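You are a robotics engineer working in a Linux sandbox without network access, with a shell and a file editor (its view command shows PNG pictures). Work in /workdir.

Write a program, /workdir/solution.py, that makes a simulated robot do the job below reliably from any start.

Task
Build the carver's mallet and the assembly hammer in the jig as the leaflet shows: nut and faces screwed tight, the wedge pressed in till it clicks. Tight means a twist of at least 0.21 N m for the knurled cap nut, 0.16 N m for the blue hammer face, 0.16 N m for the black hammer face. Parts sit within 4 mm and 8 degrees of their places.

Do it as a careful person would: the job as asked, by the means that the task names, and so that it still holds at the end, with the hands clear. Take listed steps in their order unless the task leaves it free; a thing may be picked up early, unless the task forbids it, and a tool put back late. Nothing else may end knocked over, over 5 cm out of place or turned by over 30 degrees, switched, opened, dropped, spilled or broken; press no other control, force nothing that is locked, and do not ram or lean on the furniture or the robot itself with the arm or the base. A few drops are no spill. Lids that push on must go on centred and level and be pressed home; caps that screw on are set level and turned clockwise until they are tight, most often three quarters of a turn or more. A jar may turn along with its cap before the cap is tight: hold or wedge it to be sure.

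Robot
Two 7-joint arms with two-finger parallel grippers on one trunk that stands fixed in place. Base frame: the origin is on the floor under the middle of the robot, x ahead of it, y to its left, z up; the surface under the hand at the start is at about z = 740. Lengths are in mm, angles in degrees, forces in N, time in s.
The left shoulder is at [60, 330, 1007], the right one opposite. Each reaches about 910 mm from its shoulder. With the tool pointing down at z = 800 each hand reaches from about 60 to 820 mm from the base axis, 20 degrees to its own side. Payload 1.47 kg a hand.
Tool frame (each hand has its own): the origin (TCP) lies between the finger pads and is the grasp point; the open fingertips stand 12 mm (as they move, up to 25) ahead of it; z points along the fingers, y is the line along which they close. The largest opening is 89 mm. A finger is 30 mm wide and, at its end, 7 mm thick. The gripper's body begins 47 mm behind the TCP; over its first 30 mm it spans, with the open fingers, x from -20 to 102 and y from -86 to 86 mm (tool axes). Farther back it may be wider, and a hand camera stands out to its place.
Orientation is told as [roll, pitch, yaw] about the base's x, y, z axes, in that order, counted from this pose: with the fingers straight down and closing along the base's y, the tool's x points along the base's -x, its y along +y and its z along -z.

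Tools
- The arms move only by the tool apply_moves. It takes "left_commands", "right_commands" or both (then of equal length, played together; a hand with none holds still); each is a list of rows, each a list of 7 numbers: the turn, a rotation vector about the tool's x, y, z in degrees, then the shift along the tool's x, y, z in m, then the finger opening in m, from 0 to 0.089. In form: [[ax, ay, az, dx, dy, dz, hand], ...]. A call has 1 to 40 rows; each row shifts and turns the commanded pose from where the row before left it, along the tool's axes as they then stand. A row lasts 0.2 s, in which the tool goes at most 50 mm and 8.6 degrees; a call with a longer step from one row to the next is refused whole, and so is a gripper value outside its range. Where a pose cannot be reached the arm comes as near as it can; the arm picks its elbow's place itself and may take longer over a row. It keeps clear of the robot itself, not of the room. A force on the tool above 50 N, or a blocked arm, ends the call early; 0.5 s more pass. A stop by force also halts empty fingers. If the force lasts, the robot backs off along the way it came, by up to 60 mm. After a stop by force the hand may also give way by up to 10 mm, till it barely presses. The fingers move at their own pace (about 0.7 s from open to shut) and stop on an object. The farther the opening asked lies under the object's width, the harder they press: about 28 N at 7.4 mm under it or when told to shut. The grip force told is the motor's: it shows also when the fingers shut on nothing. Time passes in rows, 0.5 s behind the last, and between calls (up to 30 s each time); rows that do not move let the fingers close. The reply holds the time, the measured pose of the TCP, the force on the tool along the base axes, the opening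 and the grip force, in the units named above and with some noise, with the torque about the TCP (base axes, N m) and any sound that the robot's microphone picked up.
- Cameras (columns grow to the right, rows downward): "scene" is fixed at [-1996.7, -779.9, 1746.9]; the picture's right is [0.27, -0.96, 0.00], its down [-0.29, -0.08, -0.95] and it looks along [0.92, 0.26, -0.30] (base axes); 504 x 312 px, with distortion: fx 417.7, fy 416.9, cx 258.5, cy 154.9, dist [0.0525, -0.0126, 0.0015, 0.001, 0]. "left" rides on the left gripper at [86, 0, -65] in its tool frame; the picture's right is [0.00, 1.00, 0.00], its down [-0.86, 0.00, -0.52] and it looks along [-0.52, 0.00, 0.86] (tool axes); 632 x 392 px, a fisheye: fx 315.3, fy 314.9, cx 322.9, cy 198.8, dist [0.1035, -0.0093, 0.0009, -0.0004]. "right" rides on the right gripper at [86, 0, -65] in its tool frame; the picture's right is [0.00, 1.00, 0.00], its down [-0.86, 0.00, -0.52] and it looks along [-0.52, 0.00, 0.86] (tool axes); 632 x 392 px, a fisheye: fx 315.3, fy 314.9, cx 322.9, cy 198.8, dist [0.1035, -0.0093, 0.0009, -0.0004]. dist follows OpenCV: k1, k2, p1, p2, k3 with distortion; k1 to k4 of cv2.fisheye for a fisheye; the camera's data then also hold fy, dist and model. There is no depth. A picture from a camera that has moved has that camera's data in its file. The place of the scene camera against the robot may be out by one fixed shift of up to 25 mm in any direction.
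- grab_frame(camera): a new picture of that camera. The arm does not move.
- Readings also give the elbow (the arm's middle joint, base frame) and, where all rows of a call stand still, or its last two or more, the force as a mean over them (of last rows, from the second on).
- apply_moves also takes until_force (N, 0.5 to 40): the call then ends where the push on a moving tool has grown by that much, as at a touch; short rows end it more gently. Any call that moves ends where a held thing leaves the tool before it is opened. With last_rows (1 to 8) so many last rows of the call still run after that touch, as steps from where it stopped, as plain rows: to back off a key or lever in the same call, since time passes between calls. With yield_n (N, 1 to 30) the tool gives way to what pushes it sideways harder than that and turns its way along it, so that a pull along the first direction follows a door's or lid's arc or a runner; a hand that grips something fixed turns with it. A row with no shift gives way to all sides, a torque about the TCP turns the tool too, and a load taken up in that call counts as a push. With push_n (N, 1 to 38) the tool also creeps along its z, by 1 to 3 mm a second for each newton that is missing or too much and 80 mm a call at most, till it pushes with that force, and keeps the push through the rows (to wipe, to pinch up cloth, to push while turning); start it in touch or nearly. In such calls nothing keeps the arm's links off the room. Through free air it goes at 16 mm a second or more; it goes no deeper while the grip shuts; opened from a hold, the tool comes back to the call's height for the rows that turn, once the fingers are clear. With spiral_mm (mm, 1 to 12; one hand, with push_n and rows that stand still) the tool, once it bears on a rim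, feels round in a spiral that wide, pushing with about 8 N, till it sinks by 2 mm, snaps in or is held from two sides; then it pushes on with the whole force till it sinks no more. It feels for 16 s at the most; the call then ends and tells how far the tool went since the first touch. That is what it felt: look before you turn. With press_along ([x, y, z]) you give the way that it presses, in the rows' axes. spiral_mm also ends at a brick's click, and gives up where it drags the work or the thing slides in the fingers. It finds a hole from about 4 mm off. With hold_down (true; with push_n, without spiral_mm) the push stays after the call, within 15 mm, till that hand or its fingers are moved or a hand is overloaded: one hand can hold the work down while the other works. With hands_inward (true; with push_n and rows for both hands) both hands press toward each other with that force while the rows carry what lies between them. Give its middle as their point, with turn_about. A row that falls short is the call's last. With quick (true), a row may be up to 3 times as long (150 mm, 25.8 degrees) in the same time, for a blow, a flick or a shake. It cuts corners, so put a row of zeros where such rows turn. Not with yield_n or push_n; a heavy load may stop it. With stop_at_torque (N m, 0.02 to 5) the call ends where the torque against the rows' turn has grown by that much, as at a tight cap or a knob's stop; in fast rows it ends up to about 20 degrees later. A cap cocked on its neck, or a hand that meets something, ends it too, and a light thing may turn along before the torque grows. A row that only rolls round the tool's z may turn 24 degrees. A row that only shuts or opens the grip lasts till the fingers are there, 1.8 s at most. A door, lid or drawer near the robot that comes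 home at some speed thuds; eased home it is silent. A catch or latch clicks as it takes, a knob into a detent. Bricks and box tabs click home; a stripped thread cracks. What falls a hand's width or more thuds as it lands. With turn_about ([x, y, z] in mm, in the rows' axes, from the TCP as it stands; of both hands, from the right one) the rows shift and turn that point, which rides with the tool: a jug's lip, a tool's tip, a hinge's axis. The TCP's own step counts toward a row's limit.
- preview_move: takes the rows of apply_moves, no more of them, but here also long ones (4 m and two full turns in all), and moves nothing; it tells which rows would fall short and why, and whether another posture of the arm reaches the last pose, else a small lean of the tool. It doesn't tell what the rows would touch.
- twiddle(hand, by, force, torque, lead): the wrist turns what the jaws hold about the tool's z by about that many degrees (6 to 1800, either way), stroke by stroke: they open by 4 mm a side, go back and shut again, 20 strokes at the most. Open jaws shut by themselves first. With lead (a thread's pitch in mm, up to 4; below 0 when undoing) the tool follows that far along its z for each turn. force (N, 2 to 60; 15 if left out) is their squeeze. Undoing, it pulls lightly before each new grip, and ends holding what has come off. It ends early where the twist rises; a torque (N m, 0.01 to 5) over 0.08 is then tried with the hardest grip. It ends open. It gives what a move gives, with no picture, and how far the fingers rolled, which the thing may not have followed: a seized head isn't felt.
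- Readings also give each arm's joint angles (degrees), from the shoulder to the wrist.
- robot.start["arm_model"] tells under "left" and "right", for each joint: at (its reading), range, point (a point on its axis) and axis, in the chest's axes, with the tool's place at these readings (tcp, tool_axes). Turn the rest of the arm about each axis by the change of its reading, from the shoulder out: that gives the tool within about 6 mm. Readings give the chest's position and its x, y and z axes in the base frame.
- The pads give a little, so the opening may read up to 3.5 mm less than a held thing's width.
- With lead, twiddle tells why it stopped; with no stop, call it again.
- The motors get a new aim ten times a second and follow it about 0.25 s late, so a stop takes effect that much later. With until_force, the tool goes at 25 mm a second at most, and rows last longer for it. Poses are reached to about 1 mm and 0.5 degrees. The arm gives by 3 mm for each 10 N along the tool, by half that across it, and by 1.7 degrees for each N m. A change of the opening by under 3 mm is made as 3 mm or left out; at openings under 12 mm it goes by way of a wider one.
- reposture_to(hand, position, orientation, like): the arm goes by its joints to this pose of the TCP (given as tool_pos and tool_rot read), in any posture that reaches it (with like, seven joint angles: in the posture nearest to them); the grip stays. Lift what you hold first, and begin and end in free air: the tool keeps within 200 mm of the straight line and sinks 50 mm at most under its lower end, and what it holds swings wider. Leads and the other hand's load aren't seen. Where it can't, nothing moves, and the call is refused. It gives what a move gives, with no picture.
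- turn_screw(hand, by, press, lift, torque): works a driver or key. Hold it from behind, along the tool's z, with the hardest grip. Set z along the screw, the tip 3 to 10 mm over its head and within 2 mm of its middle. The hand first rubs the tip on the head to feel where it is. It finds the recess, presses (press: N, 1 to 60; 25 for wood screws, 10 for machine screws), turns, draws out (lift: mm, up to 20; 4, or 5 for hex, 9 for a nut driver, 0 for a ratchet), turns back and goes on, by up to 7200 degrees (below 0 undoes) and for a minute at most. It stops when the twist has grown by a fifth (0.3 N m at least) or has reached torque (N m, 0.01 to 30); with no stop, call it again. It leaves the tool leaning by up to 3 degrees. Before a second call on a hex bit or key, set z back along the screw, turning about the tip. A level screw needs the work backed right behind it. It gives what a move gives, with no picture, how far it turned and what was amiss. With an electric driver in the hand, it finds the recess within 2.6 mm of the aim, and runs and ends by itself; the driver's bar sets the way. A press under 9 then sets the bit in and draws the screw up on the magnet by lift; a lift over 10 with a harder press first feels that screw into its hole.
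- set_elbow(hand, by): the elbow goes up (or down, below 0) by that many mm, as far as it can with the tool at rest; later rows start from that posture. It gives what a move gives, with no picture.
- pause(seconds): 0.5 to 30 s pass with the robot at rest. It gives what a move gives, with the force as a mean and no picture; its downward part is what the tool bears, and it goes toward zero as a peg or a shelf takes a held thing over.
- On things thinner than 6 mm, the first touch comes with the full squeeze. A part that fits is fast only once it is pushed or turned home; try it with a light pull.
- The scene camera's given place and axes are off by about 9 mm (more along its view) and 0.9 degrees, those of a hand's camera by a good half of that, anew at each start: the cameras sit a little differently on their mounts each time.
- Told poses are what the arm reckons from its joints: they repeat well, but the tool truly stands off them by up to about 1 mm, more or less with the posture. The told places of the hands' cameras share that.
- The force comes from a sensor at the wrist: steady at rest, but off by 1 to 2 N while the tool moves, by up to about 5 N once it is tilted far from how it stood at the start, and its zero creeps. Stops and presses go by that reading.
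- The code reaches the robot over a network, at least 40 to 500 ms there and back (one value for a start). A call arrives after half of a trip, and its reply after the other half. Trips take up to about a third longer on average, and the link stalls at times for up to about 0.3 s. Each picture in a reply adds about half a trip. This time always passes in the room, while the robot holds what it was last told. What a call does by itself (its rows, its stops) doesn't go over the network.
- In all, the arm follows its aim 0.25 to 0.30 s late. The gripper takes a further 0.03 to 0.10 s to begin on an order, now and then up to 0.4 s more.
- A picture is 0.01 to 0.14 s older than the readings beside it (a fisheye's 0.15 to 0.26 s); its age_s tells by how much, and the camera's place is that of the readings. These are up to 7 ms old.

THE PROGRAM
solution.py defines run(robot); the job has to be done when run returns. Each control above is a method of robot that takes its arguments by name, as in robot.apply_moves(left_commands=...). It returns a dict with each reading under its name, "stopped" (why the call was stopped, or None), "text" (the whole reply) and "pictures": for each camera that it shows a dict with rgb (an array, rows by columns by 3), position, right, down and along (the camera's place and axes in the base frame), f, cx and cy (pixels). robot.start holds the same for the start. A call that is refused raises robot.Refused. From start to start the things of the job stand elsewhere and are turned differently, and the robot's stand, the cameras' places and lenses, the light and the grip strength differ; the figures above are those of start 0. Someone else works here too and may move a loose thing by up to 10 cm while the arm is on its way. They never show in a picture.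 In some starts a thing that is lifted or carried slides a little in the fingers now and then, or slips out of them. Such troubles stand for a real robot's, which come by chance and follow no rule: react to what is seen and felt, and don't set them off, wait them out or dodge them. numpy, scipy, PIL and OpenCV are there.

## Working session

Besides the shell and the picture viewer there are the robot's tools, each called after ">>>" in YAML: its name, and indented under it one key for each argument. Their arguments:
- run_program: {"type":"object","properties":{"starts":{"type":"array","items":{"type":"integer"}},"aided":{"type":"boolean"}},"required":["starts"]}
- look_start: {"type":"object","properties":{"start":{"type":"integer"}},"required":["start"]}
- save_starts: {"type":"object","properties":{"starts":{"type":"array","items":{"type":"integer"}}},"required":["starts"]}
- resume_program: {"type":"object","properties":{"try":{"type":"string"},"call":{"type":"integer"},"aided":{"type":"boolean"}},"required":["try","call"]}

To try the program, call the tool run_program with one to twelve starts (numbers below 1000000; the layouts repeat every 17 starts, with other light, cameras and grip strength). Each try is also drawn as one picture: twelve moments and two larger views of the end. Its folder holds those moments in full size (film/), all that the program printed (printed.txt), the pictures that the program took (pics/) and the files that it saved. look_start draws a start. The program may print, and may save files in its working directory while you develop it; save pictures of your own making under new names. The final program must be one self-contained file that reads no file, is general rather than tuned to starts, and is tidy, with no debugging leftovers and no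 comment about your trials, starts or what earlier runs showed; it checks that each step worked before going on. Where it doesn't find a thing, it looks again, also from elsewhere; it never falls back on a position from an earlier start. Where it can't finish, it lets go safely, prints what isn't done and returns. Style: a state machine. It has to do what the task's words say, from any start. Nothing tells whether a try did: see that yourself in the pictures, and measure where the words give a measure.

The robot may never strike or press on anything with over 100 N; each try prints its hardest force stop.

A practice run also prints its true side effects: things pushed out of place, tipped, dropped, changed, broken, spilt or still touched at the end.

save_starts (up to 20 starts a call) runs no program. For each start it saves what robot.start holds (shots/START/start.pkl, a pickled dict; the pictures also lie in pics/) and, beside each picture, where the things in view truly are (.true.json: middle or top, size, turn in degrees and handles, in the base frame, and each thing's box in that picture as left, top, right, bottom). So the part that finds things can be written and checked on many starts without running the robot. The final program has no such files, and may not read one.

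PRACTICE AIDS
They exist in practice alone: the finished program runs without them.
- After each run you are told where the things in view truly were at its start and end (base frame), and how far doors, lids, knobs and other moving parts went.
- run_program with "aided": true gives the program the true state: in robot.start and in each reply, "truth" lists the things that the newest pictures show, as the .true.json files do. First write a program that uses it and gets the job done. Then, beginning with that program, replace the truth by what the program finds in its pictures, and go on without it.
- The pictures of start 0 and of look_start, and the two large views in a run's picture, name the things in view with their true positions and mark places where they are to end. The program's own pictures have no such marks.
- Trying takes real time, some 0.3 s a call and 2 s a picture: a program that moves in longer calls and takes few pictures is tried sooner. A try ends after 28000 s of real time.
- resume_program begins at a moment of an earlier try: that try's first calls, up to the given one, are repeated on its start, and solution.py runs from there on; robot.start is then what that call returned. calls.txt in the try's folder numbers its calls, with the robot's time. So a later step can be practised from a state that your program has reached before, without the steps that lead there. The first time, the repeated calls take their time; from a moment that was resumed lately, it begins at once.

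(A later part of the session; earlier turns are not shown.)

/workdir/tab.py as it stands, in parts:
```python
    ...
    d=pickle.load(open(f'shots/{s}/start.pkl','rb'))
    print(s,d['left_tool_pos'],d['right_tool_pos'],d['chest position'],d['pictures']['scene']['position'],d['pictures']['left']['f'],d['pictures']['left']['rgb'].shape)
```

View /workdir/v/m0.png

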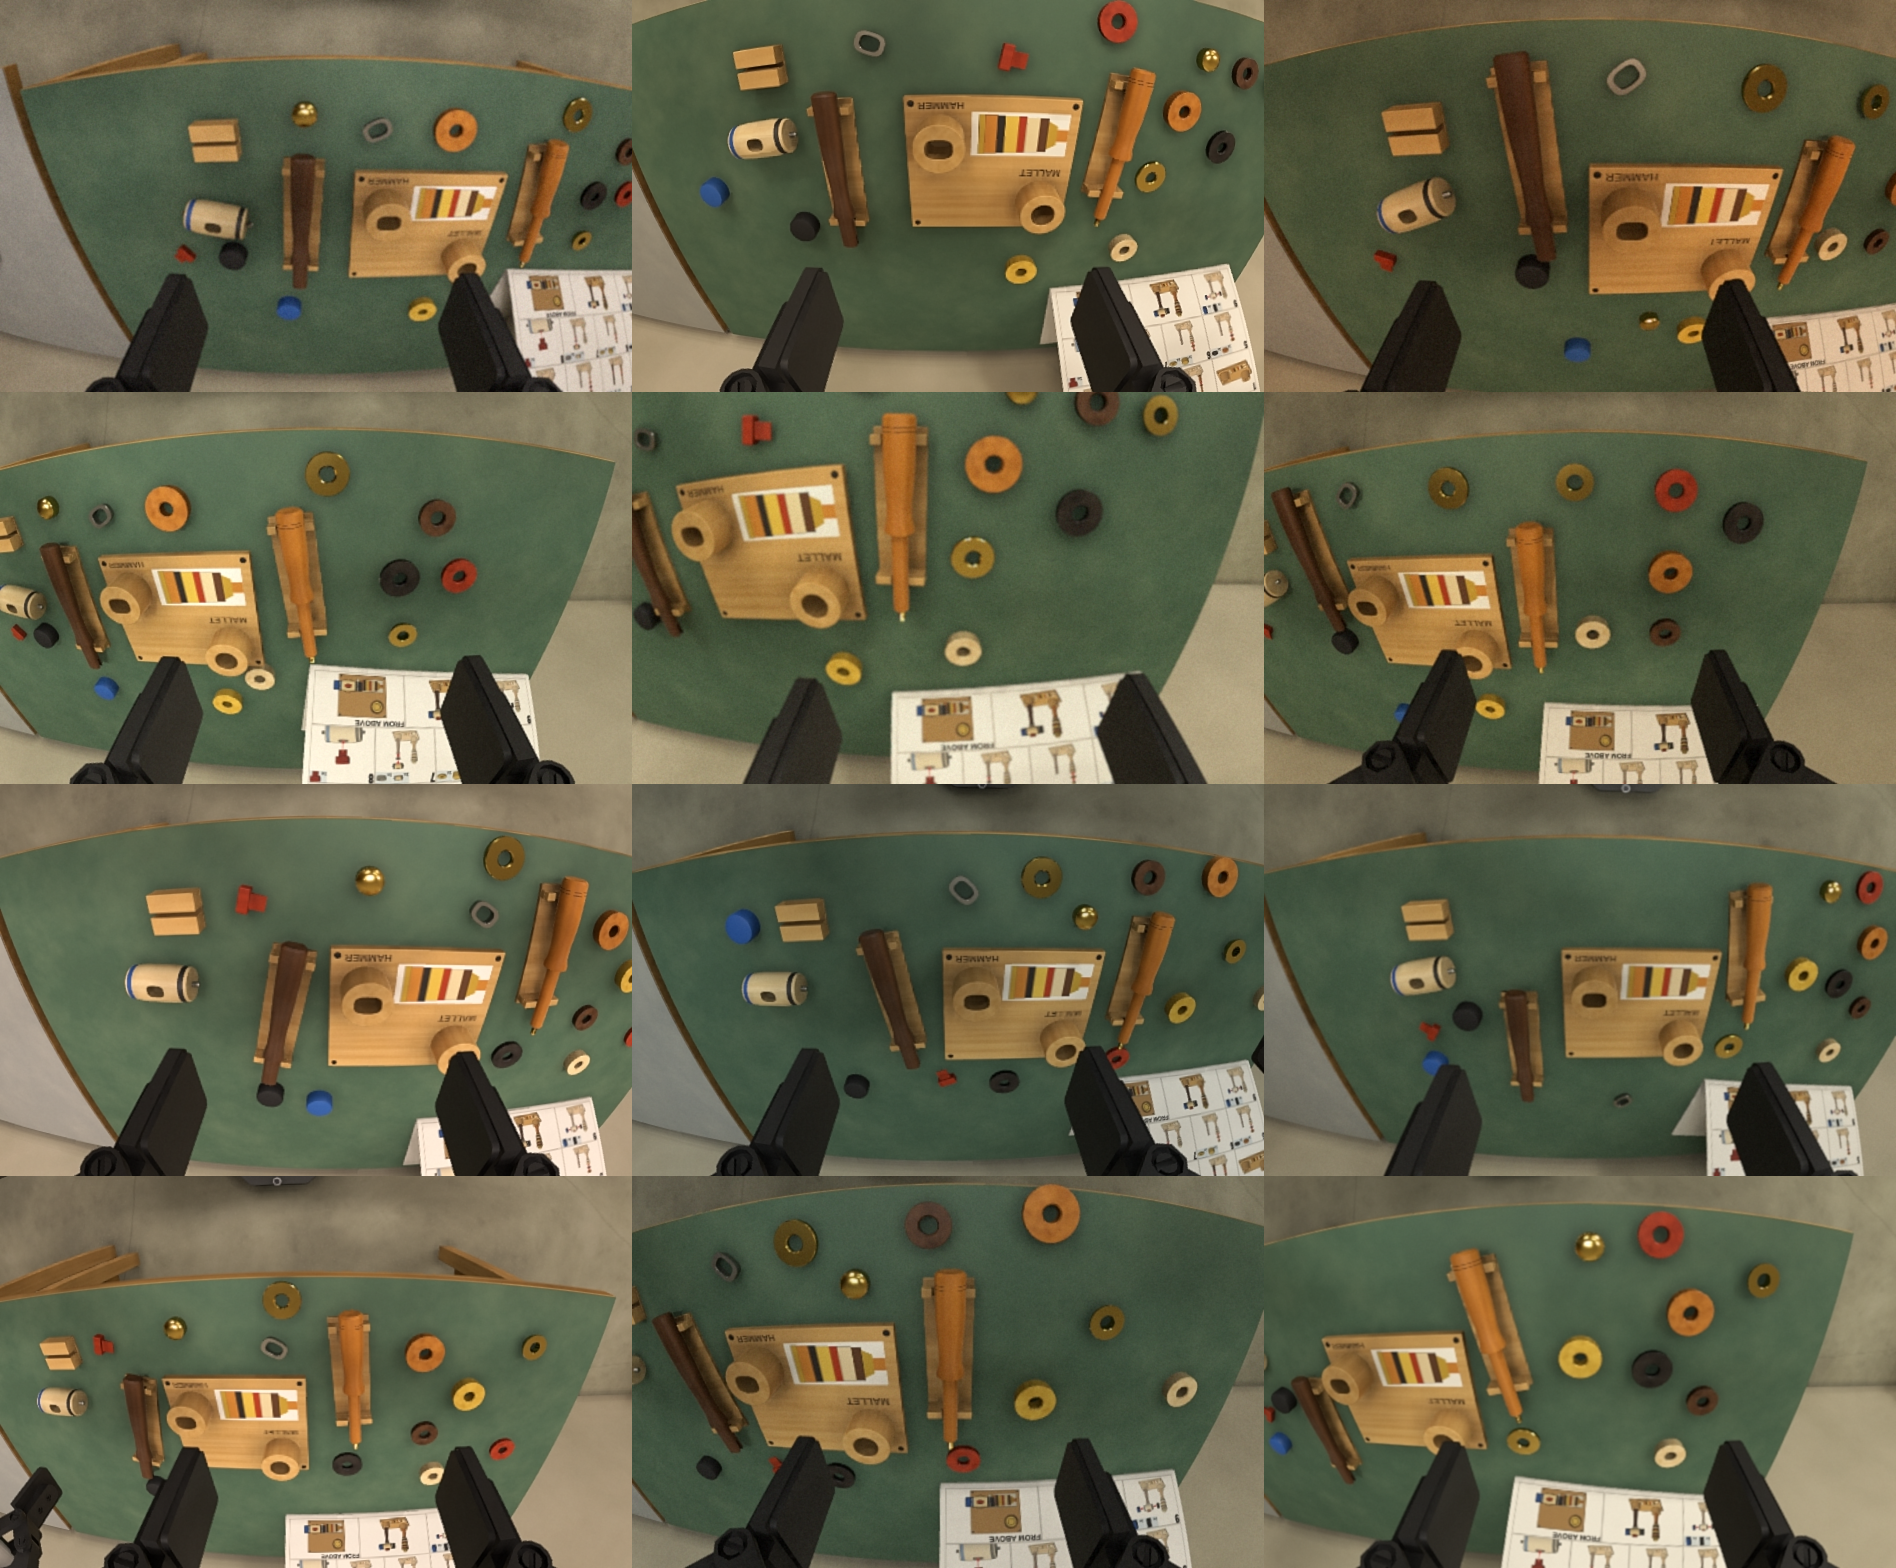

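```bash
cd /workdir; cat > cam.py <<'E'
import numpy as np, cv2, json, pickle
from PIL import Image
def load(path):
    d=json.load(open(path.replace('.png','.json')))
    d['rgb']=np.array(Image.open(path).convert('RGB'))
    return d
def axes(p): 
    R=np.array([p['right'],p['down'],p['along']],float).T
    u,_,vt=np.linalg.svd(R); return u@vt
def K(p): return np.array([[p['f'],0,p['cx']],[0,p['fy'],p['cy']],[0,0,1.]])
def rays(p,uv):
    uv=np.asarray(uv,float).reshape(-1,1,2)
    n=cv2.fisheye.undistortPoints(uv,K(p),np.array(p['dist'],float)).reshape(-1,2)
    d=np.c_[n,np.ones(len(n))]@axes(p).T
    return d/np.linalg.norm(d,axis=1)[:,None]
def onz(p,uv,z):
    d=rays(p,uv);o=np.array(p['position'])
    return o+d*((z-o[2])/d[:,2])[:,None]
def proj(p,P):
    P=np.asarray(P,float);sh=P.shape[:-1]
    c=(P.reshape(-1,3)-np.array(p['position']))@axes(p)
    r=np.hypot(c[:,0],c[:,1])+1e-12;t=np.arctan2(r,c[:,2]);k=p['dist'];t2=t*t
    td=t*(1+t2*(k[0]+t2*(k[1]+t2*(k[2]+t2*k[3]))))
    return np.c_[p['f']*td*c[:,0]/r+p['cx'],p['fy']*td*c[:,1]/r+p['cy']].reshape(*sh,2)
def ortho(p,z,x0,x1,y0,y1,s=1.0):
    X,Y=np.meshgrid(np.arange(x1,x0,-s),np.arange(y1,y0,-s),indexing='ij')
    uv=proj(p,np.dstack([X,Y,np.full_like(X,z)])).astype(np.float32)
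    return cv2.remap(p['rgb'],uv[...,0],uv[...,1],cv2.INTER_CUBIC)
def tri(obs):
    A=np.zeros((3,3));b=np.zeros(3)
    for p,uv in obs:
        d=rays(p,uv)[0];M=np.eye(3)-np.outer(d,d);A+=M;b+=M@np.array(p['position'])
    return np.linalg.solve(A,b)
E
python3 -c "
from cam import *
l=load('shots/0/pics/000_left.png');r=load('shots/0/pics/000_right.png')
print(onz(l,[(308,272),(530,283)],740))
print(onz(r,[(354,171),(507,172),(349,276),(215,140)],750))
print(tri([(l,(228,269)),(r,(464,265))]),tri([(l,(119,212)),(r,(387,223))]))
for s in range(17):
  d=pickle.load(open(f'shots/{s}/start.pkl','rb'))
  for c in ['left','right']:
    p=d['pictures'][c];print(s,c,p['f'],p['fy'],p['cx'],p['cy'],p['dist'],p['position']-np.array(d[c+'_tool_pos']),p['along'])
"

```

```text
[[723.38608908 134.26770212 740.        ]
 [773.19795185 567.0788324  740.        ]]
[[ 514.71113844 -165.84255484  750.        ]
 [ 511.01132601   63.97429315  750.        ]
 [ 714.35145886 -162.19491752  750.        ]
 [ 468.94000777 -352.55637099  750.        ]]
[666.1212818   19.48459482 787.45265936] [ 568.46122545 -122.059648    796.42658029]
0 left 315.3 314.9 322.9 198.8 [ 0.1035 -0.0093  0.0009 -0.0004] [-85.6   0.2  64.2] [ 0.517   0.0021 -0.8561]
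0 right 315.3 314.9 322.9 198.8 [ 0.1035 -0.0093  0.0009 -0.0004] [-87.1   0.3  64.3] [ 0.5179  0.0023 -0.8555]
1 left 315.3 314.9 322.9 198.8 [ 0.1035 -0.0093  0.0009 -0.0004] [-86.7   0.6  64.4] [ 0.5179  0.0016 -0.8555]
1 right 315.3 314.9 322.9 198.8 [ 0.1035 -0.0093  0.0009 -0.0004] [-86.7  -0.9  64.7] [ 5.187e-01  4.000e-04 -8.550e-01]
2 left 315.3 314.9 322.9 198.8 [ 0.1035 -0.0093  0.0009 -0.0004] [-87.1   0.4  64.2] [ 5.171e-01 -8.000e-04 -8.559e-01]
2 right 315.3 314.9 322.9 198.8 [ 0.1035 -0.0093  0.0009 -0.0004] [-86.2  -0.9  64.6] [ 5.181e-01  3.000e-04 -8.553e-01]
3 left 315.3 314.9 322.9 198.8 [ 0.1035 -0.0093  0.0009 -0.0004] [-86.4   1.   64.2] [ 0.518  -0.     -0.8554]
3 right 315.3 314.9 322.9 198.8 [ 0.1035 -0.0093  0.0009 -0.0004] [-86.8  -0.8  64.3] [ 5.185e-01 -8.000e-04 -8.551e-01]
4 left 315.3 314.9 322.9 198.8 [ 0.1035 -0.0093  0.0009 -0.0004] [-87.1  -0.3  64.5] [ 5.172e-01  2.000e-04 -8.559e-01]
4 right 315.3 314.9 322.9 198.8 [ 0.1035 -0.0093  0.0009 -0.0004] [-85.4  -0.6  64.7] [ 5.172e-01  4.000e-04 -8.559e-01]
5 left 315.3 314.9 322.9 198.8 [ 0.1035 -0.0093  0.0009 -0.0004] [-87.5  -0.9  64.3] [ 0.5166  0.001  -0.8562]
5 right 315.3 314.9 322.9 198.8 [ 0.1035 -0.0093  0.0009 -0.0004] [-85.2  -0.2  64.3] [ 0.5168  0.001  -0.8562]
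6 left 315.3 314.9 322.9 198.8 [ 0.1035 -0.0093  0.0009 -0.0004] [-87.4   0.2  64.4] [ 0.5174  0.0018 -0.8557]
6 right 315.3 314.9 322.9 198.8 [ 0.1035 -0.0093  0.0009 -0.0004] [-86.3  -0.9  64.3] [ 0.5185  0.0022 -0.8551]
7 left 315.3 314.9 322.9 198.8 [ 0.1035 -0.0093  0.0009 -0.0004] [-85.3   0.4  64.3] [ 5.169e-01 -5.000e-04 -8.560e-01]
7 right 315.3 314.9 322.9 198.8 [ 0.1035 -0.0093  0.0009 -0.0004] [-87.3  -0.1  64.2] [ 5.182e-01  8.000e-04 -8.552e-01]
8 left 315.3 314.9 322.9 198.8 [ 0.1035 -0.0093  0.0009 -0.0004] [-87.6  -0.1  64.2] [ 0.5164  0.0016 -0.8564]
8 right 315.3 314.9 322.9 198.8 [ 0.1035 -0.0093  0.0009 -0.0004] [-85.6  -0.7  64.6] [ 5.176e-01  1.000e-04 -8.557e-01]
9 left 315.3 314.9 322.9 198.8 [ 0.1035 -0.0093  0.0009 -0.0004] [-87.3  -0.7  64. ] [ 5.172e-01 -1.000e-04 -8.559e-01]
9 right 315.3 314.9 322.9 198.8 [ 0.1035 -0.0093  0.0009 -0.0004] [-85.4  -0.3  64.4] [ 5.163e-01 -2.000e-04 -8.564e-01]
10 left 315.3 314.9 322.9 198.8 [ 0.1035 -0.0093  0.0009 -0.0004] [-86.4   1.5  63.9] [ 5.17e-01 -5.00e-04 -8.56e-01]
10 right 315.3 314.9 322.9 198.8 [ 0.1035 -0.0093  0.0009 -0.0004] [-87.6  -1.2  64.5] [ 0.5177  0.0013 -0.8555]
11 left 315.3 314.9 322.9 198.8 [ 0.1035 -0.0093  0.0009 -0.0004] [-86.6   1.2  64.4] [ 0.5174 -0.0021 -0.8558]
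11 right 315.3 314.9 322.9 198.8 [ 0.1035 -0.0093  0.0009 -0.0004] [-87.2  -0.6  64.2] [ 0.5165 -0.0027 -0.8563]
12 left 315.3 314.9 322.9 198.8 [ 0.1035 -0.0093  0.0009 -0.0004] [-85.4  -0.4  64.2] [ 0.5175 -0.0013 -0.8557]
12 right 315.3 314.9 322.9 198.8 [ 0.1035 -0.0093  0.0009 -0.0004] [-86.5   0.9  64.7] [ 5.158e-01 -3.000e-04 -8.568e-01]
13 left 315.3 314.9 322.9 198.8 [ 0.1035 -0.0093  0.0009 -0.0004] [-84.7   0.8  64. ] [ 5.162e-01 -2.000e-04 -8.565e-01]
13 right 315.3 314.9 322.9 198.8 [ 0.1035 -0.0093  0.0009 -0.0004] [-87.6   0.3  64.2] [ 0.5156 -0.0011 -0.8568]
14 left 315.3 314.9 322.9 198.8 [ 0.1035 -0.0093  0.0009 -0.0004] [-85.8  -0.7  64.2] [ 5.179e-01 -2.000e-04 -8.554e-01]
14 right 315.3 314.9 322.9 198.8 [ 0.1035 -0.0093  0.0009 -0.0004] [-86.6   0.9  64.3] [ 5.185e-01  2.000e-04 -8.551e-01]
15 left 315.3 314.9 322.9 198.8 [ 0.1035 -0.0093  0.0009 -0.0004] [-85.3   0.3  64.3] [ 0.517  0.001 -0.856]
15 right 315.3 314.9 322.9 198.8 [ 0.1035 -0.0093  0.0009 -0.0004] [-87.    0.2  64.6] [ 0.5176  0.0017 -0.8556]
16 left 315.3 314.9 322.9 198.8 [ 0.1035 -0.0093  0.0009 -0.0004] [-87.7  -0.4  63.8] [ 0.5187  0.0012 -0.855 ]
16 right 315.3 314.9 322.9 198.8 [ 0.1035 -0.0093  0.0009 -0.0004] [-85.5  -0.4  64.4] [ 0.5182  0.     -0.8552]
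```

```bash
cd /workdir; cat > xlib.py <<'E'
import numpy as np, cv2, json, pickle
from scipy.spatial.transform import Rotation as Rot
R0=np.diag([-1.,1,-1])
def rpy(r,p,y): return Rot.from_euler('xyz',[r,p,y],degrees=True).as_matrix()@R0
def to_rpy(R): return Rot.from_matrix(R@R0).as_euler('xyz',degrees=True)
class X:
    def __init__(s,robot):
        s.r=robot;s.last=robot.start;s.open={h:min(89,robot.start[h+'_opening']) for h in('left','right')}
    def pose(s,h): return np.array(s.last[h+'_tool_pos']),rpy(*s.last[h+'_tool_rot'])
    def rows(s,h,p,R=None,o=None,step=45,ang=8,start=None):
        p0,Ra=start or s.pose(h)
        if R is None:R=Ra
        if o is not None:s.open[h]=o
        p=np.array(p,float)
        rv=Rot.from_matrix(Ra.T@R).as_rotvec()
        n=int(max(1,np.ceil(np.linalg.norm(p-p0)/step),np.ceil(np.degrees(np.linalg.norm(rv))/ang)))
        out=[]
        for i in range(n):
            Ri=Ra@Rot.from_rotvec(rv*i/n).as_matrix()
            out.append([*map(float,np.degrees(rv/n)),*map(float,Ri.T@(p-p0)/n/1000),s.open[h]/1000])
        return out
    def do(s,h,rows,**k):
        for i in range(0,len(rows),40):
            s.last=s.r.apply_moves(**{h+'_commands':rows[i:i+40]},**k)
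        return s.last
    def go(s,h,p,R=None,o=None,step=45,ang=8,**k):
        r=s.do(h,s.rows(h,p,R,o,step,ang),**k)
        s.show(h,'go %s'%np.round(p,1))
        return r
    def grip(s,h,o):
        s.open[h]=o
        s.do(h,[[0,0,0,0,0,0,o/1000]]);s.show(h,'grip')
    def show(s,h,t=''):
        r=s.last
        print(t,h,'t',r['time'],r[h+'_tool_pos'],r[h+'_tool_rot'],'F',r[h+'_contact_force'],'M',r[h+'_moment'],'o',r[h+'_opening'],r[h+'_grasp_force'],'J',r[h+'_joint angles'],r['stopped'])
    def pic(s,h):
        return s.r.grab_frame(camera=h)
E
cat > e1.py <<'E'
def run(robot):
    x=X(robot)
    r=x.go('left',[620,330,1050],rpy(0,-20,0)); print(r['text']); print(r.keys(), r['pictures'].keys())
    r=x.pic('left'); print(r['text']); print(r.keys())
    for y in (220,330,440):
        x.go('left',[700,y,930],rpy(0,-20,0)); x.pic('left')
    for y in (440,330,220):
        x.go('left',[740,y,1040],rpy(0,-25,0)); x.pic('left')
    x.go('left',[435,250,1050],rpy(0,0,0))
    x.go('right',[560,-60,900],rpy(0,20,0)); x.pic('right')
    x.go('right',[500,-360,880],rpy(0,20,0)); x.pic('right')
    x.go('right',[620,-400,840],rpy(0,0,0)); x.pic('right')
    x.go('right',[450,-350,820],rpy(0,0,0)); x.pic('right')
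E
cat xlib.py e1.py > solution.py
```

```text
(no output)
```

>>> run_program:
  starts: [0]
  aided: true

```text
start 0: the program ran to its end; ended at 24 s after 23 calls; force stops 0; side effects: none; picture: runs/003_start0/film.png
truly, at the start (base frame, mm): round mallet handle middle [575.0, 132.0, 770.0], turned -84.0 degrees; brass cone middle [655.0, 282.0, 747.0], turned -17.0 degrees; brown head ring middle [472.0, 303.0, 746.0], turned 63.0 degrees; cream head ring middle [747.0, 55.0, 749.0], turned -97.0 degrees; red head ring middle [555.0, 351.0, 745.0], turned -122.0 degrees; yellow head ring middle [818.0, -15.0, 749.0], turned -93.0 degrees; black head ring middle [560.0, 265.0, 745.0], turned -100.0 degrees; orange head ring middle [455.0, -34.0, 748.0], turned -78.0 degrees; brass disc middle [422.0, 165.0, 744.0], turned -103.0 degrees; oval hammer handle middle [607.0, -241.0, 767.0], turned -93.0 degrees; oval steel collar middle [459.0, -139.0, 746.0], turned -64.0 degrees; banded hammer head middle [590.0, -366.0, 762.0], turned 3.0 degrees; knurled cap nut middle [439.0, -232.0, 750.0], turned -155.0 degrees; red wedge middle [679.0, -449.0, 747.0], turned -144.0 degrees; blue hammer face middle [805.0, -273.0, 752.0], turned -109.0 degrees; black hammer face middle [673.0, -357.0, 752.0], turned -87.0 degrees
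truly, at the end (base frame, mm): round mallet handle middle [575.0, 132.0, 770.0], turned -84.0 degrees; brass cone middle [655.0, 282.0, 747.0], turned -17.0 degrees; brown head ring middle [472.0, 303.0, 746.0], turned 63.0 degrees; cream head ring middle [747.0, 55.0, 749.0], turned -97.0 degrees; red head ring middle [555.0, 351.0, 745.0], turned -122.0 degrees; yellow head ring middle [818.0, -15.0, 749.0], turned -93.0 degrees; orange head ring middle [455.0, -34.0, 748.0], turned -78.0 degrees; brass disc middle [422.0, 165.0, 744.0], turned -103.0 degrees; oval hammer handle middle [607.0, -241.0, 767.0], turned -93.0 degrees; oval steel collar middle [459.0, -139.0, 746.0], turned -64.0 degrees; banded hammer head middle [590.0, -366.0, 762.0], turned 3.0 degrees; knurled cap nut middle [439.0, -232.0, 750.0], turned -155.0 degrees; red wedge middle [679.0, -449.0, 747.0], turned -144.0 degrees; blue hammer face middle [805.0, -273.0, 752.0], turned -109.0 degrees; black hammer face middle [673.0, -357.0, 752.0], turned -87.0 degrees; slotted block middle [470.0, -350.0, 752.0], turned -90.0 degrees
, 1.0]]
dict_keys(['stopped', 'text', 'time', 'left_tool_pos', 'left_tool_rot', 'left_contact_force', 'left_moment', 'left_opening', 'left_grasp_force', 'left_joint angles', 'left_elbow', 'right_tool_pos', 'right_tool_rot', 'right_contact_force', 'right_moment', 'right_opening', 'right_grasp_force', 'right_joint angles', 'right_elbow', "left joints allow a turn about the tool's z of", 'chest position', 'chest axes', 'truth', 'pictures']) dict_keys([])
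taken
dict_keys(['stopped', 'text', 'taken', 'truth', 'pictures'])
go [700 220 930] left t 4.3 [699.7, 220.6, 929.9] [0.2, -19.8, -0.1] F [0.2, -0.3, 0.2] M [0.04, 0.06, 0.02] o 88.8 0.1 J [147.7, -34.8, -126.9, 96.5, -43.6, 47.7, -143.0] None
go [700 330 930] left t 6.5 [700.9, 328.7, 930.3] [-0.2, -20.3, 0.2] F [0.0, -0.2, 0.0] M [0.02, 0.02, 0.01] o 88.8 0.1 J [134.4, -33.4, -125.2, 99.9, -39.6, 43.9, -155.1] None
go [700 440 930] left t 8.0 [699.5, 440.5, 929.4] [-0.3, -19.8, 0.1] F [-0.1, 0.0, -0.1] M [0.0, -0.01, 0.02] o 88.8 0.1 J [123.9, -36.5, -124.2, 97.1, -37.0, 44.9, -168.3] None
go [ 740  440 1040] left t 9.5 [739.8, 439.0, 1039.7] [0.1, -24.9, -0.2] F [-0.1, -0.4, 0.1] M [0.03, 0.02, 0.04] o 88.8 0.1 J [128.7, -36.1, -121.9, 80.8, -34.2, 55.1, -171.6] None
go [ 740  330 1040] left t 10.9 [740.2, 331.8, 1039.7] [0.3, -25.3, 0.0] F [0.1, 0.4, 0.1] M [-0.03, 0.03, 0.0] o 88.8 0.1 J [137.6, -33.0, -122.8, 84.3, -36.9, 53.9, -159.7] None
go [ 740  220 1040] left t 13.0 [740.2, 220.1, 1041.0] [-0.1, -24.8, 0.0] F [-0.3, -0.3, -0.3] M [0.02, -0.04, 0.02] o 88.8 0.0 J [151.4, -35.0, -124.5, 79.7, -41.4, 58.3, -148.6] None
go [ 435  250 1050] left t 16.0 [435.4, 249.7, 1049.3] [-0.1, 0.0, -0.1] F [0.0, -0.1, -0.1] M [-0.01, -0.01, 0.0] o 88.8 0.0 J [165.6, 20.3, -157.7, 122.1, 7.9, 76.9, -175.2] None
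go [560 -60 900] right t 18.2 [559.8, -59.0, 899.4] [0.1, 20.1, 0.1] F [0.0, 0.0, -0.1] M [0.02, 0.0, -0.01] o 88.8 0.1 J [54.3, 48.8, -49.7, 69.7, 38.6, 96.8, -173.2] None
go [ 500 -360  880] right t 20.3 [500.4, -359.8, 881.4] [0.0, 19.8, 0.1] F [-0.4, 0.3, 0.4] M [-0.02, -0.08, -0.01] o 88.8 0.0 J [-33.8, 18.4, 33.7, 109.7, -10.4, 75.1, -175.4] None
go [ 620 -400  840] right t 21.9 [619.5, -401.6, 839.1] [0.1, 0.5, -0.1] F [-0.2, 0.1, 0.1] M [-0.01, -0.04, 0.01] o 88.8 0.0 J [-33.0, 29.7, 29.6, 102.9, -17.9, 52.5, -175.4] None
go [ 450 -350  820] right t 23.8 [450.2, -349.7, 818.5] [-0.3, -0.3, -0.2] F [0.1, -0.1, 0.3] M [0.03, 0.01, -0.01] o 88.8 0.0 J [-92.3, 5.7, 88.8, 144.5, -10.3, 35.5, -174.9] None
```

```bash
cd /workdir; ls runs/003_start0 runs/003_start0/pics runs/003_start0/film; head -30 runs/003_start0/printed.txt; cat runs/003_start0/calls.txt | cut -c1-200
```

```text
runs/003_start0:
calls.txt
film
film.png
pics
printed.txt
solution.py

runs/003_start0/film:
00_0s.png
01_0s.png
02_6s.png
03_6s.png
04_13s.png
05_13s.png
06_18s.png
07_18s.png
08_24s.png
09_24s.png
10_24s.png
11_24s.png

runs/003_start0/pics:
000_left.json
000_left.png
000_right.json
000_right.png
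000_scene.json
000_scene.png
002_left.json
002_left.png
004_left.json
004_left.png
007_left.json
007_left.png
009_left.json
009_left.png
011_left.json
011_left.png
013_left.json
013_left.png
016_left.json
016_left.png
020_right.json
020_right.png
022_right.json
022_right.png
024_right.json
024_right.png
027_right.json
027_right.png
go [ 620  330 1050] left t 2.5 [620.1, 329.6, 1049.7] [0.1, -20.0, -0.1] F [-0.1, -0.2, -0.1] M [0.01, 0.02, 0.01] o 88.8 0.0 J [98.7, -5.5, -96.3, 109.1, -7.8, 50.5, -174.7] None
time: 2.5
left_tool_pos: [620.1, 329.6, 1049.7]
left_tool_rot: [0.1, -20.0, -0.1]
left_contact_force: [-0.1, -0.2, -0.1]
left_moment: [0.01, 0.02, 0.01]
left_opening: 88.8
left_grasp_force: 0.0
left_joint angles: [98.7, -5.5, -96.3, 109.1, -7.8, 50.5, -174.7]
left_elbow: [117.0, 356.0, 1298.0]
right_tool_pos: [412.1, -209.3, 1073.0]
right_tool_rot: [-0.2, -0.1, 0.4]
right_contact_force: [0.1, -0.1, 0.1]
right_moment: [0.01, 0.02, 0.0]
right_opening: 88.8
right_grasp_force: 0.2
right_joint angles: [79.3, -32.9, -45.1, 119.0, -22.9, 85.9, -139.4]
right_elbow: [73.1, -463.0, 1273.0]
left joints allow a turn about the tool's z of: [30.0, -350.0]
chest position: [0.1, -0.2, 1007.1]
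chest axes: [[1.0, 0.0, 0.0], [0.0, 1.0, 0.0], [0.0, 0.0, 1.0]]
dict_keys(['stopped', 'text', 'time', 'left_tool_pos', 'left_tool_rot', 'left_contact_force', 'left_moment', 'left_opening', 'left_grasp_force', 'left_joint angles', 'left_elbow', 'right_tool_pos', 'right_tool_rot', 'right_contact_force', 'right_moment', 'right_opening', 'right_grasp_force', 'right_joint angles', 'right_elbow', "left joints allow a turn about the tool's z of", 'chest position', 'chest axes', 'truth', 'pictures']) dict_keys([])
taken
dict_keys(['stopped', 'text', 'taken', 'truth', 'pictures'])
go [700 220 930] left t 4.3 [699.7, 220.6, 929.9] [0.2, -19.8, -0.1] F [0.2, -0.3, 0.2] M [0.04, 0.06, 0.02] o 88.8 0.1 J [147.7, -34.8, -126.9, 96.5, -43.6, 47.7, -143.0] None
go [700 330 930] left t 6.5 [700.9, 328.7, 930.3] [-0.2, -20.3, 0.2] F [0.0, -0.2, 0.0] M [0.02, 0.02, 0.01] o 88.8 0.1 J [134.4, -33.4, -125.2, 99.9, -39.6, 43.9, -155.1] None
go [700 440 930] left t 8.0 [699.5, 440.5, 929.4] [-0.3, -19.8, 0.1] F [-0.1, 0.0, -0.1] M [0.0, -0.01, 0.02] o 88.8 0.1 J [123.9, -36.5, -124.2, 97.1, -37.0, 44.9, -168.3] None
go [ 740  440 1040] left t 9.5 [739.8, 439.0, 1039.7] [0.1, -24.9, -0.2] F [-0.1, -0.4, 0.1] M [0.03, 0.02, 0.04] o 88.8 0.1 J [128.7, -36.1, -121.9, 80.8, -34.2, 55.1, -171.6] None
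go [ 740  330 1040] left t 10.9 [740.2, 331.8, 1039.7] [0.3, -25.3, 0.0] F [0.1, 0.4, 0.1] M [-0.03, 0.03, 0.0] o 88.8 0.1 J [137.6, -33.0, -122.8, 84.3, -36.9, 53.9, -159.7] None
go [ 740  220 1040] left t 13.0 [740.2, 220.1, 1041.0] [-0.1, -24.8, 0.0] F [-0.3, -0.3, -0.3] M [0.02, -0.04, 0.02] o 88.8 0.0 J [151.4, -35.0, -124.5, 79.7, -41.4, 58.3, -148.6] None
1 2.5 s apply_moves
2 2.6 s grab_frame
3 4.3 s apply_moves
4 4.4 s grab_frame
5 6.5 s apply_moves
6 6.5 s grab_frame
7 8.0 s apply_moves
8 8.1 s grab_frame
9 9.5 s apply_moves
10 9.6 s grab_frame
11 10.9 s apply_moves
12 11.0 s grab_frame
13 13.0 s apply_moves
14 13.1 s grab_frame
15 16.0 s apply_moves
16 18.2 s apply_moves
17 18.2 s grab_frame
18 20.3 s apply_moves
19 20.4 s grab_frame
20 21.9 s apply_moves
21 21.9 s grab_frame
22 23.8 s apply_moves
23 23.9 s grab_frame
```

View /workdir/runs/003_start0/film.png

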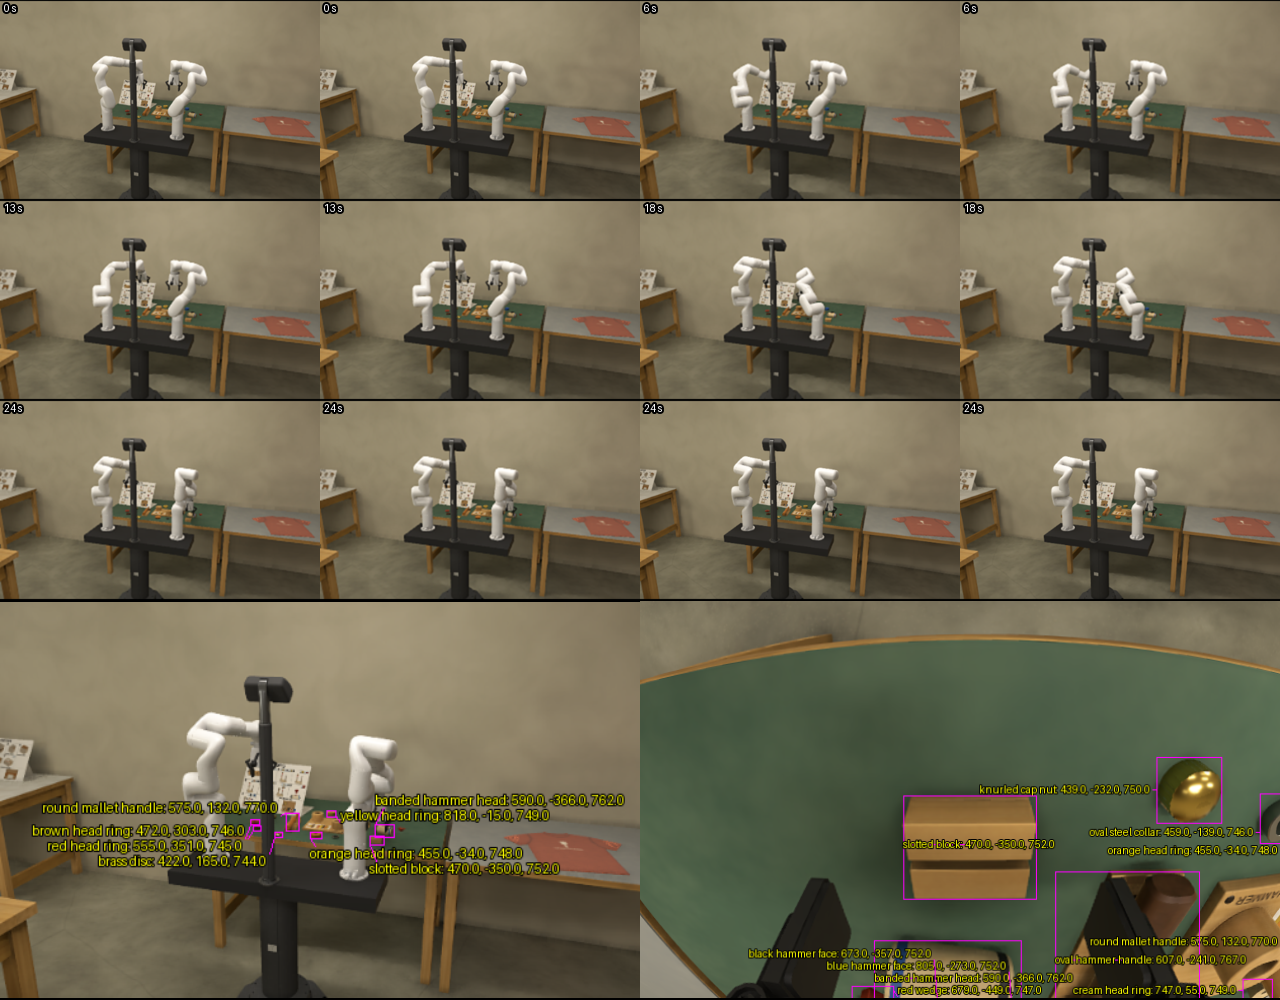

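```bash
cd /workdir; cat > mont.py <<'E'
import sys
from PIL import Image, ImageDraw
# usage: mont.py out cols scale files...
out,cols,sc=sys.argv[1],int(sys.argv[2]),float(sys.argv[3]);fs=sys.argv[4:]
ims=[Image.open(f).convert('RGB') for f in fs]
ims=[(i if 'scene' in f or 'film' in f else i.rotate(180)).resize((int(i.width*sc),int(i.height*sc)),Image.LANCZOS) for i,f in zip(ims,fs)]
w=max(i.width for i in ims);h=max(i.height for i in ims)
W=Image.new('RGB',(w*cols,h*((len(ims)+cols-1)//cols)))
for k,i in enumerate(ims):
    ImageDraw.Draw(i).text((3,3),'/'.join(fs[k].split('/')[-3::2]),fill=(255,255,0))
    W.paste(i,(k%cols*w,k//cols*h))
W.save(out)
E
P=runs/003_start0/pics; python3 mont.py v/a.png 1 2.4 $P/002_left.png;  python3 mont.py v/b.png 2 1.5 $P/00[479]_left.png $P/01[136]_left.png
```

```text
(no output)
```

View /workdir/v/a.png

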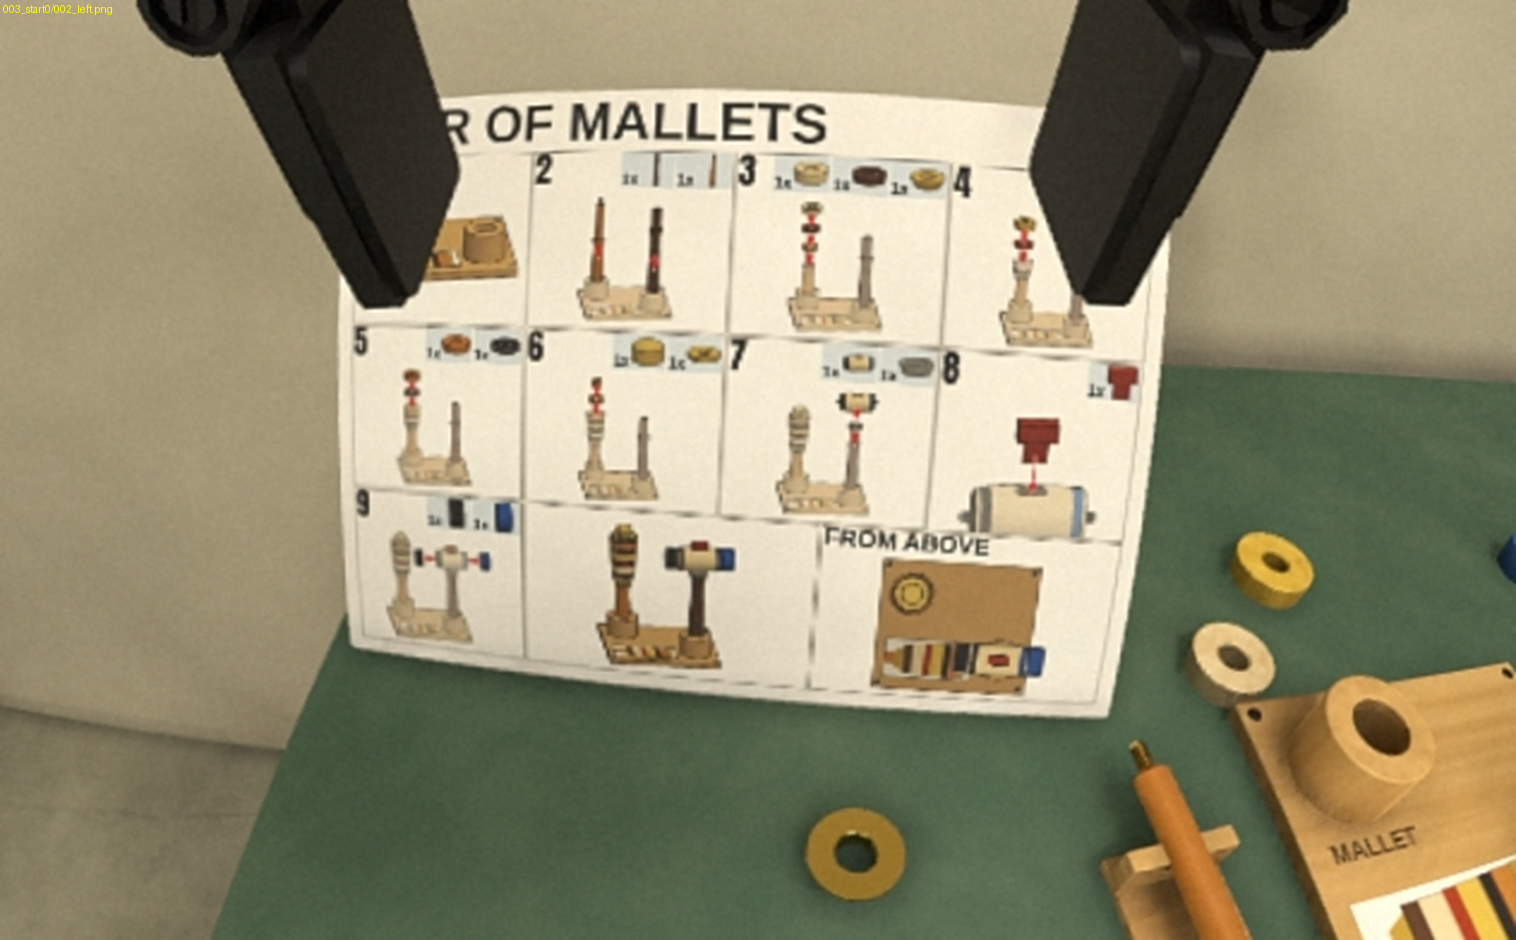

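View /workdir/v/b.png

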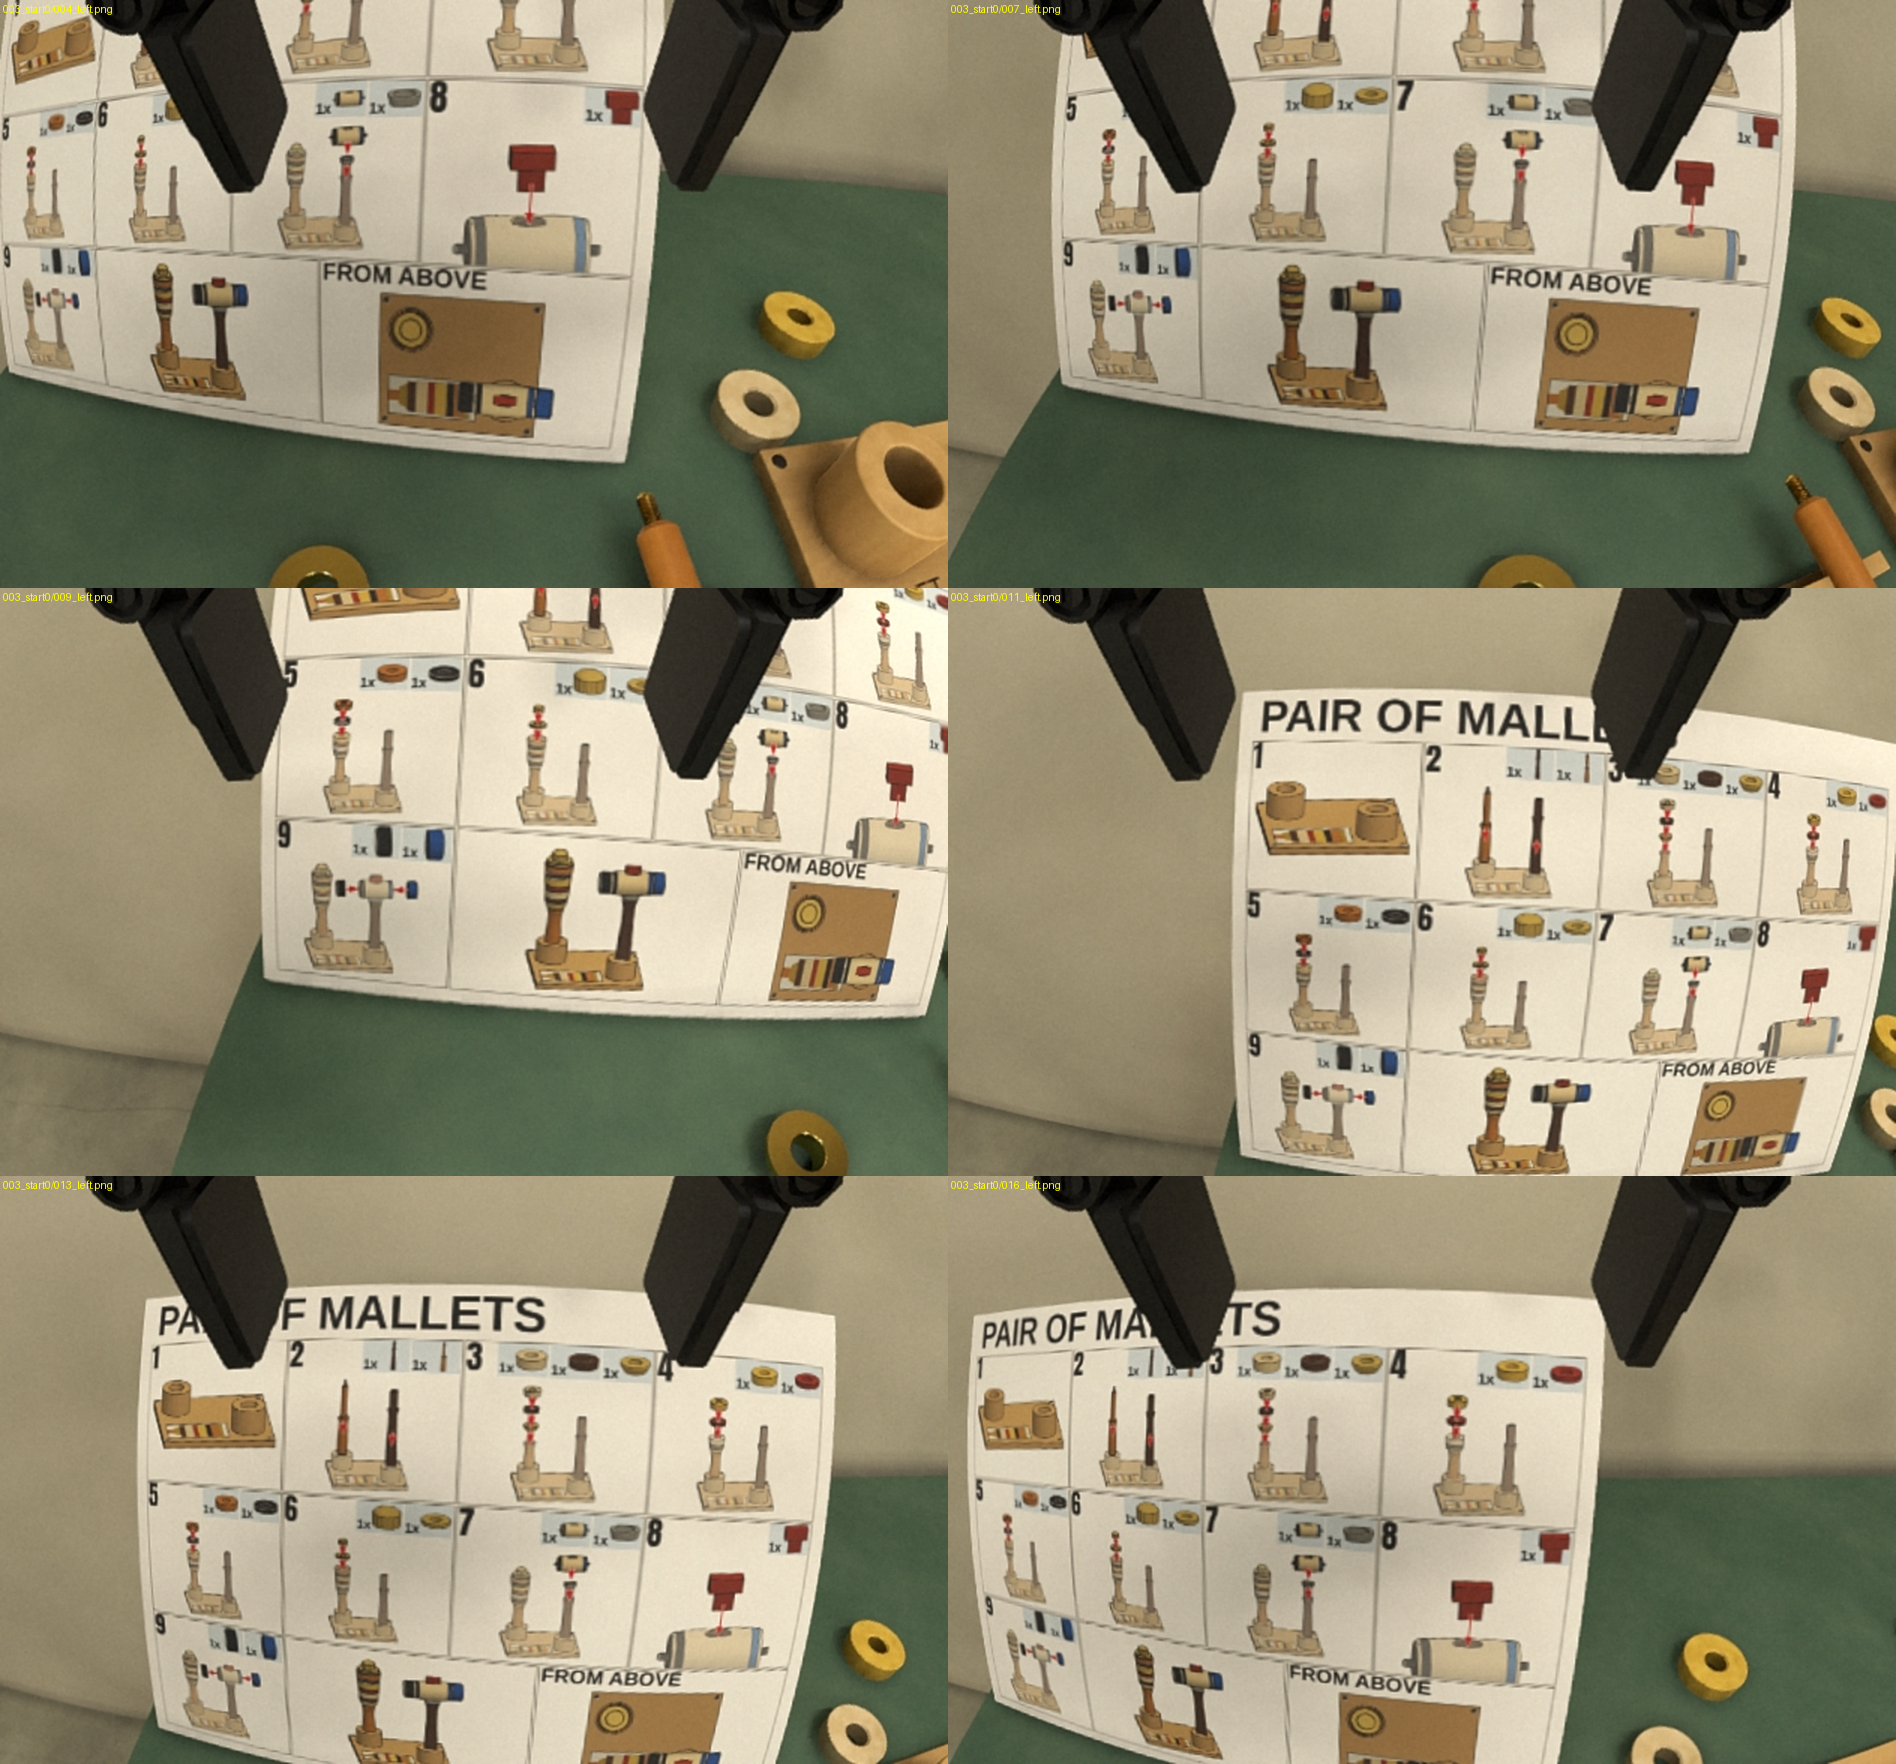

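```bash
cd /workdir; P=runs/003_start0/pics; python3 mont.py v/b.png 2 1.5 $P/02*_right.png
```

```text
(no output)
```

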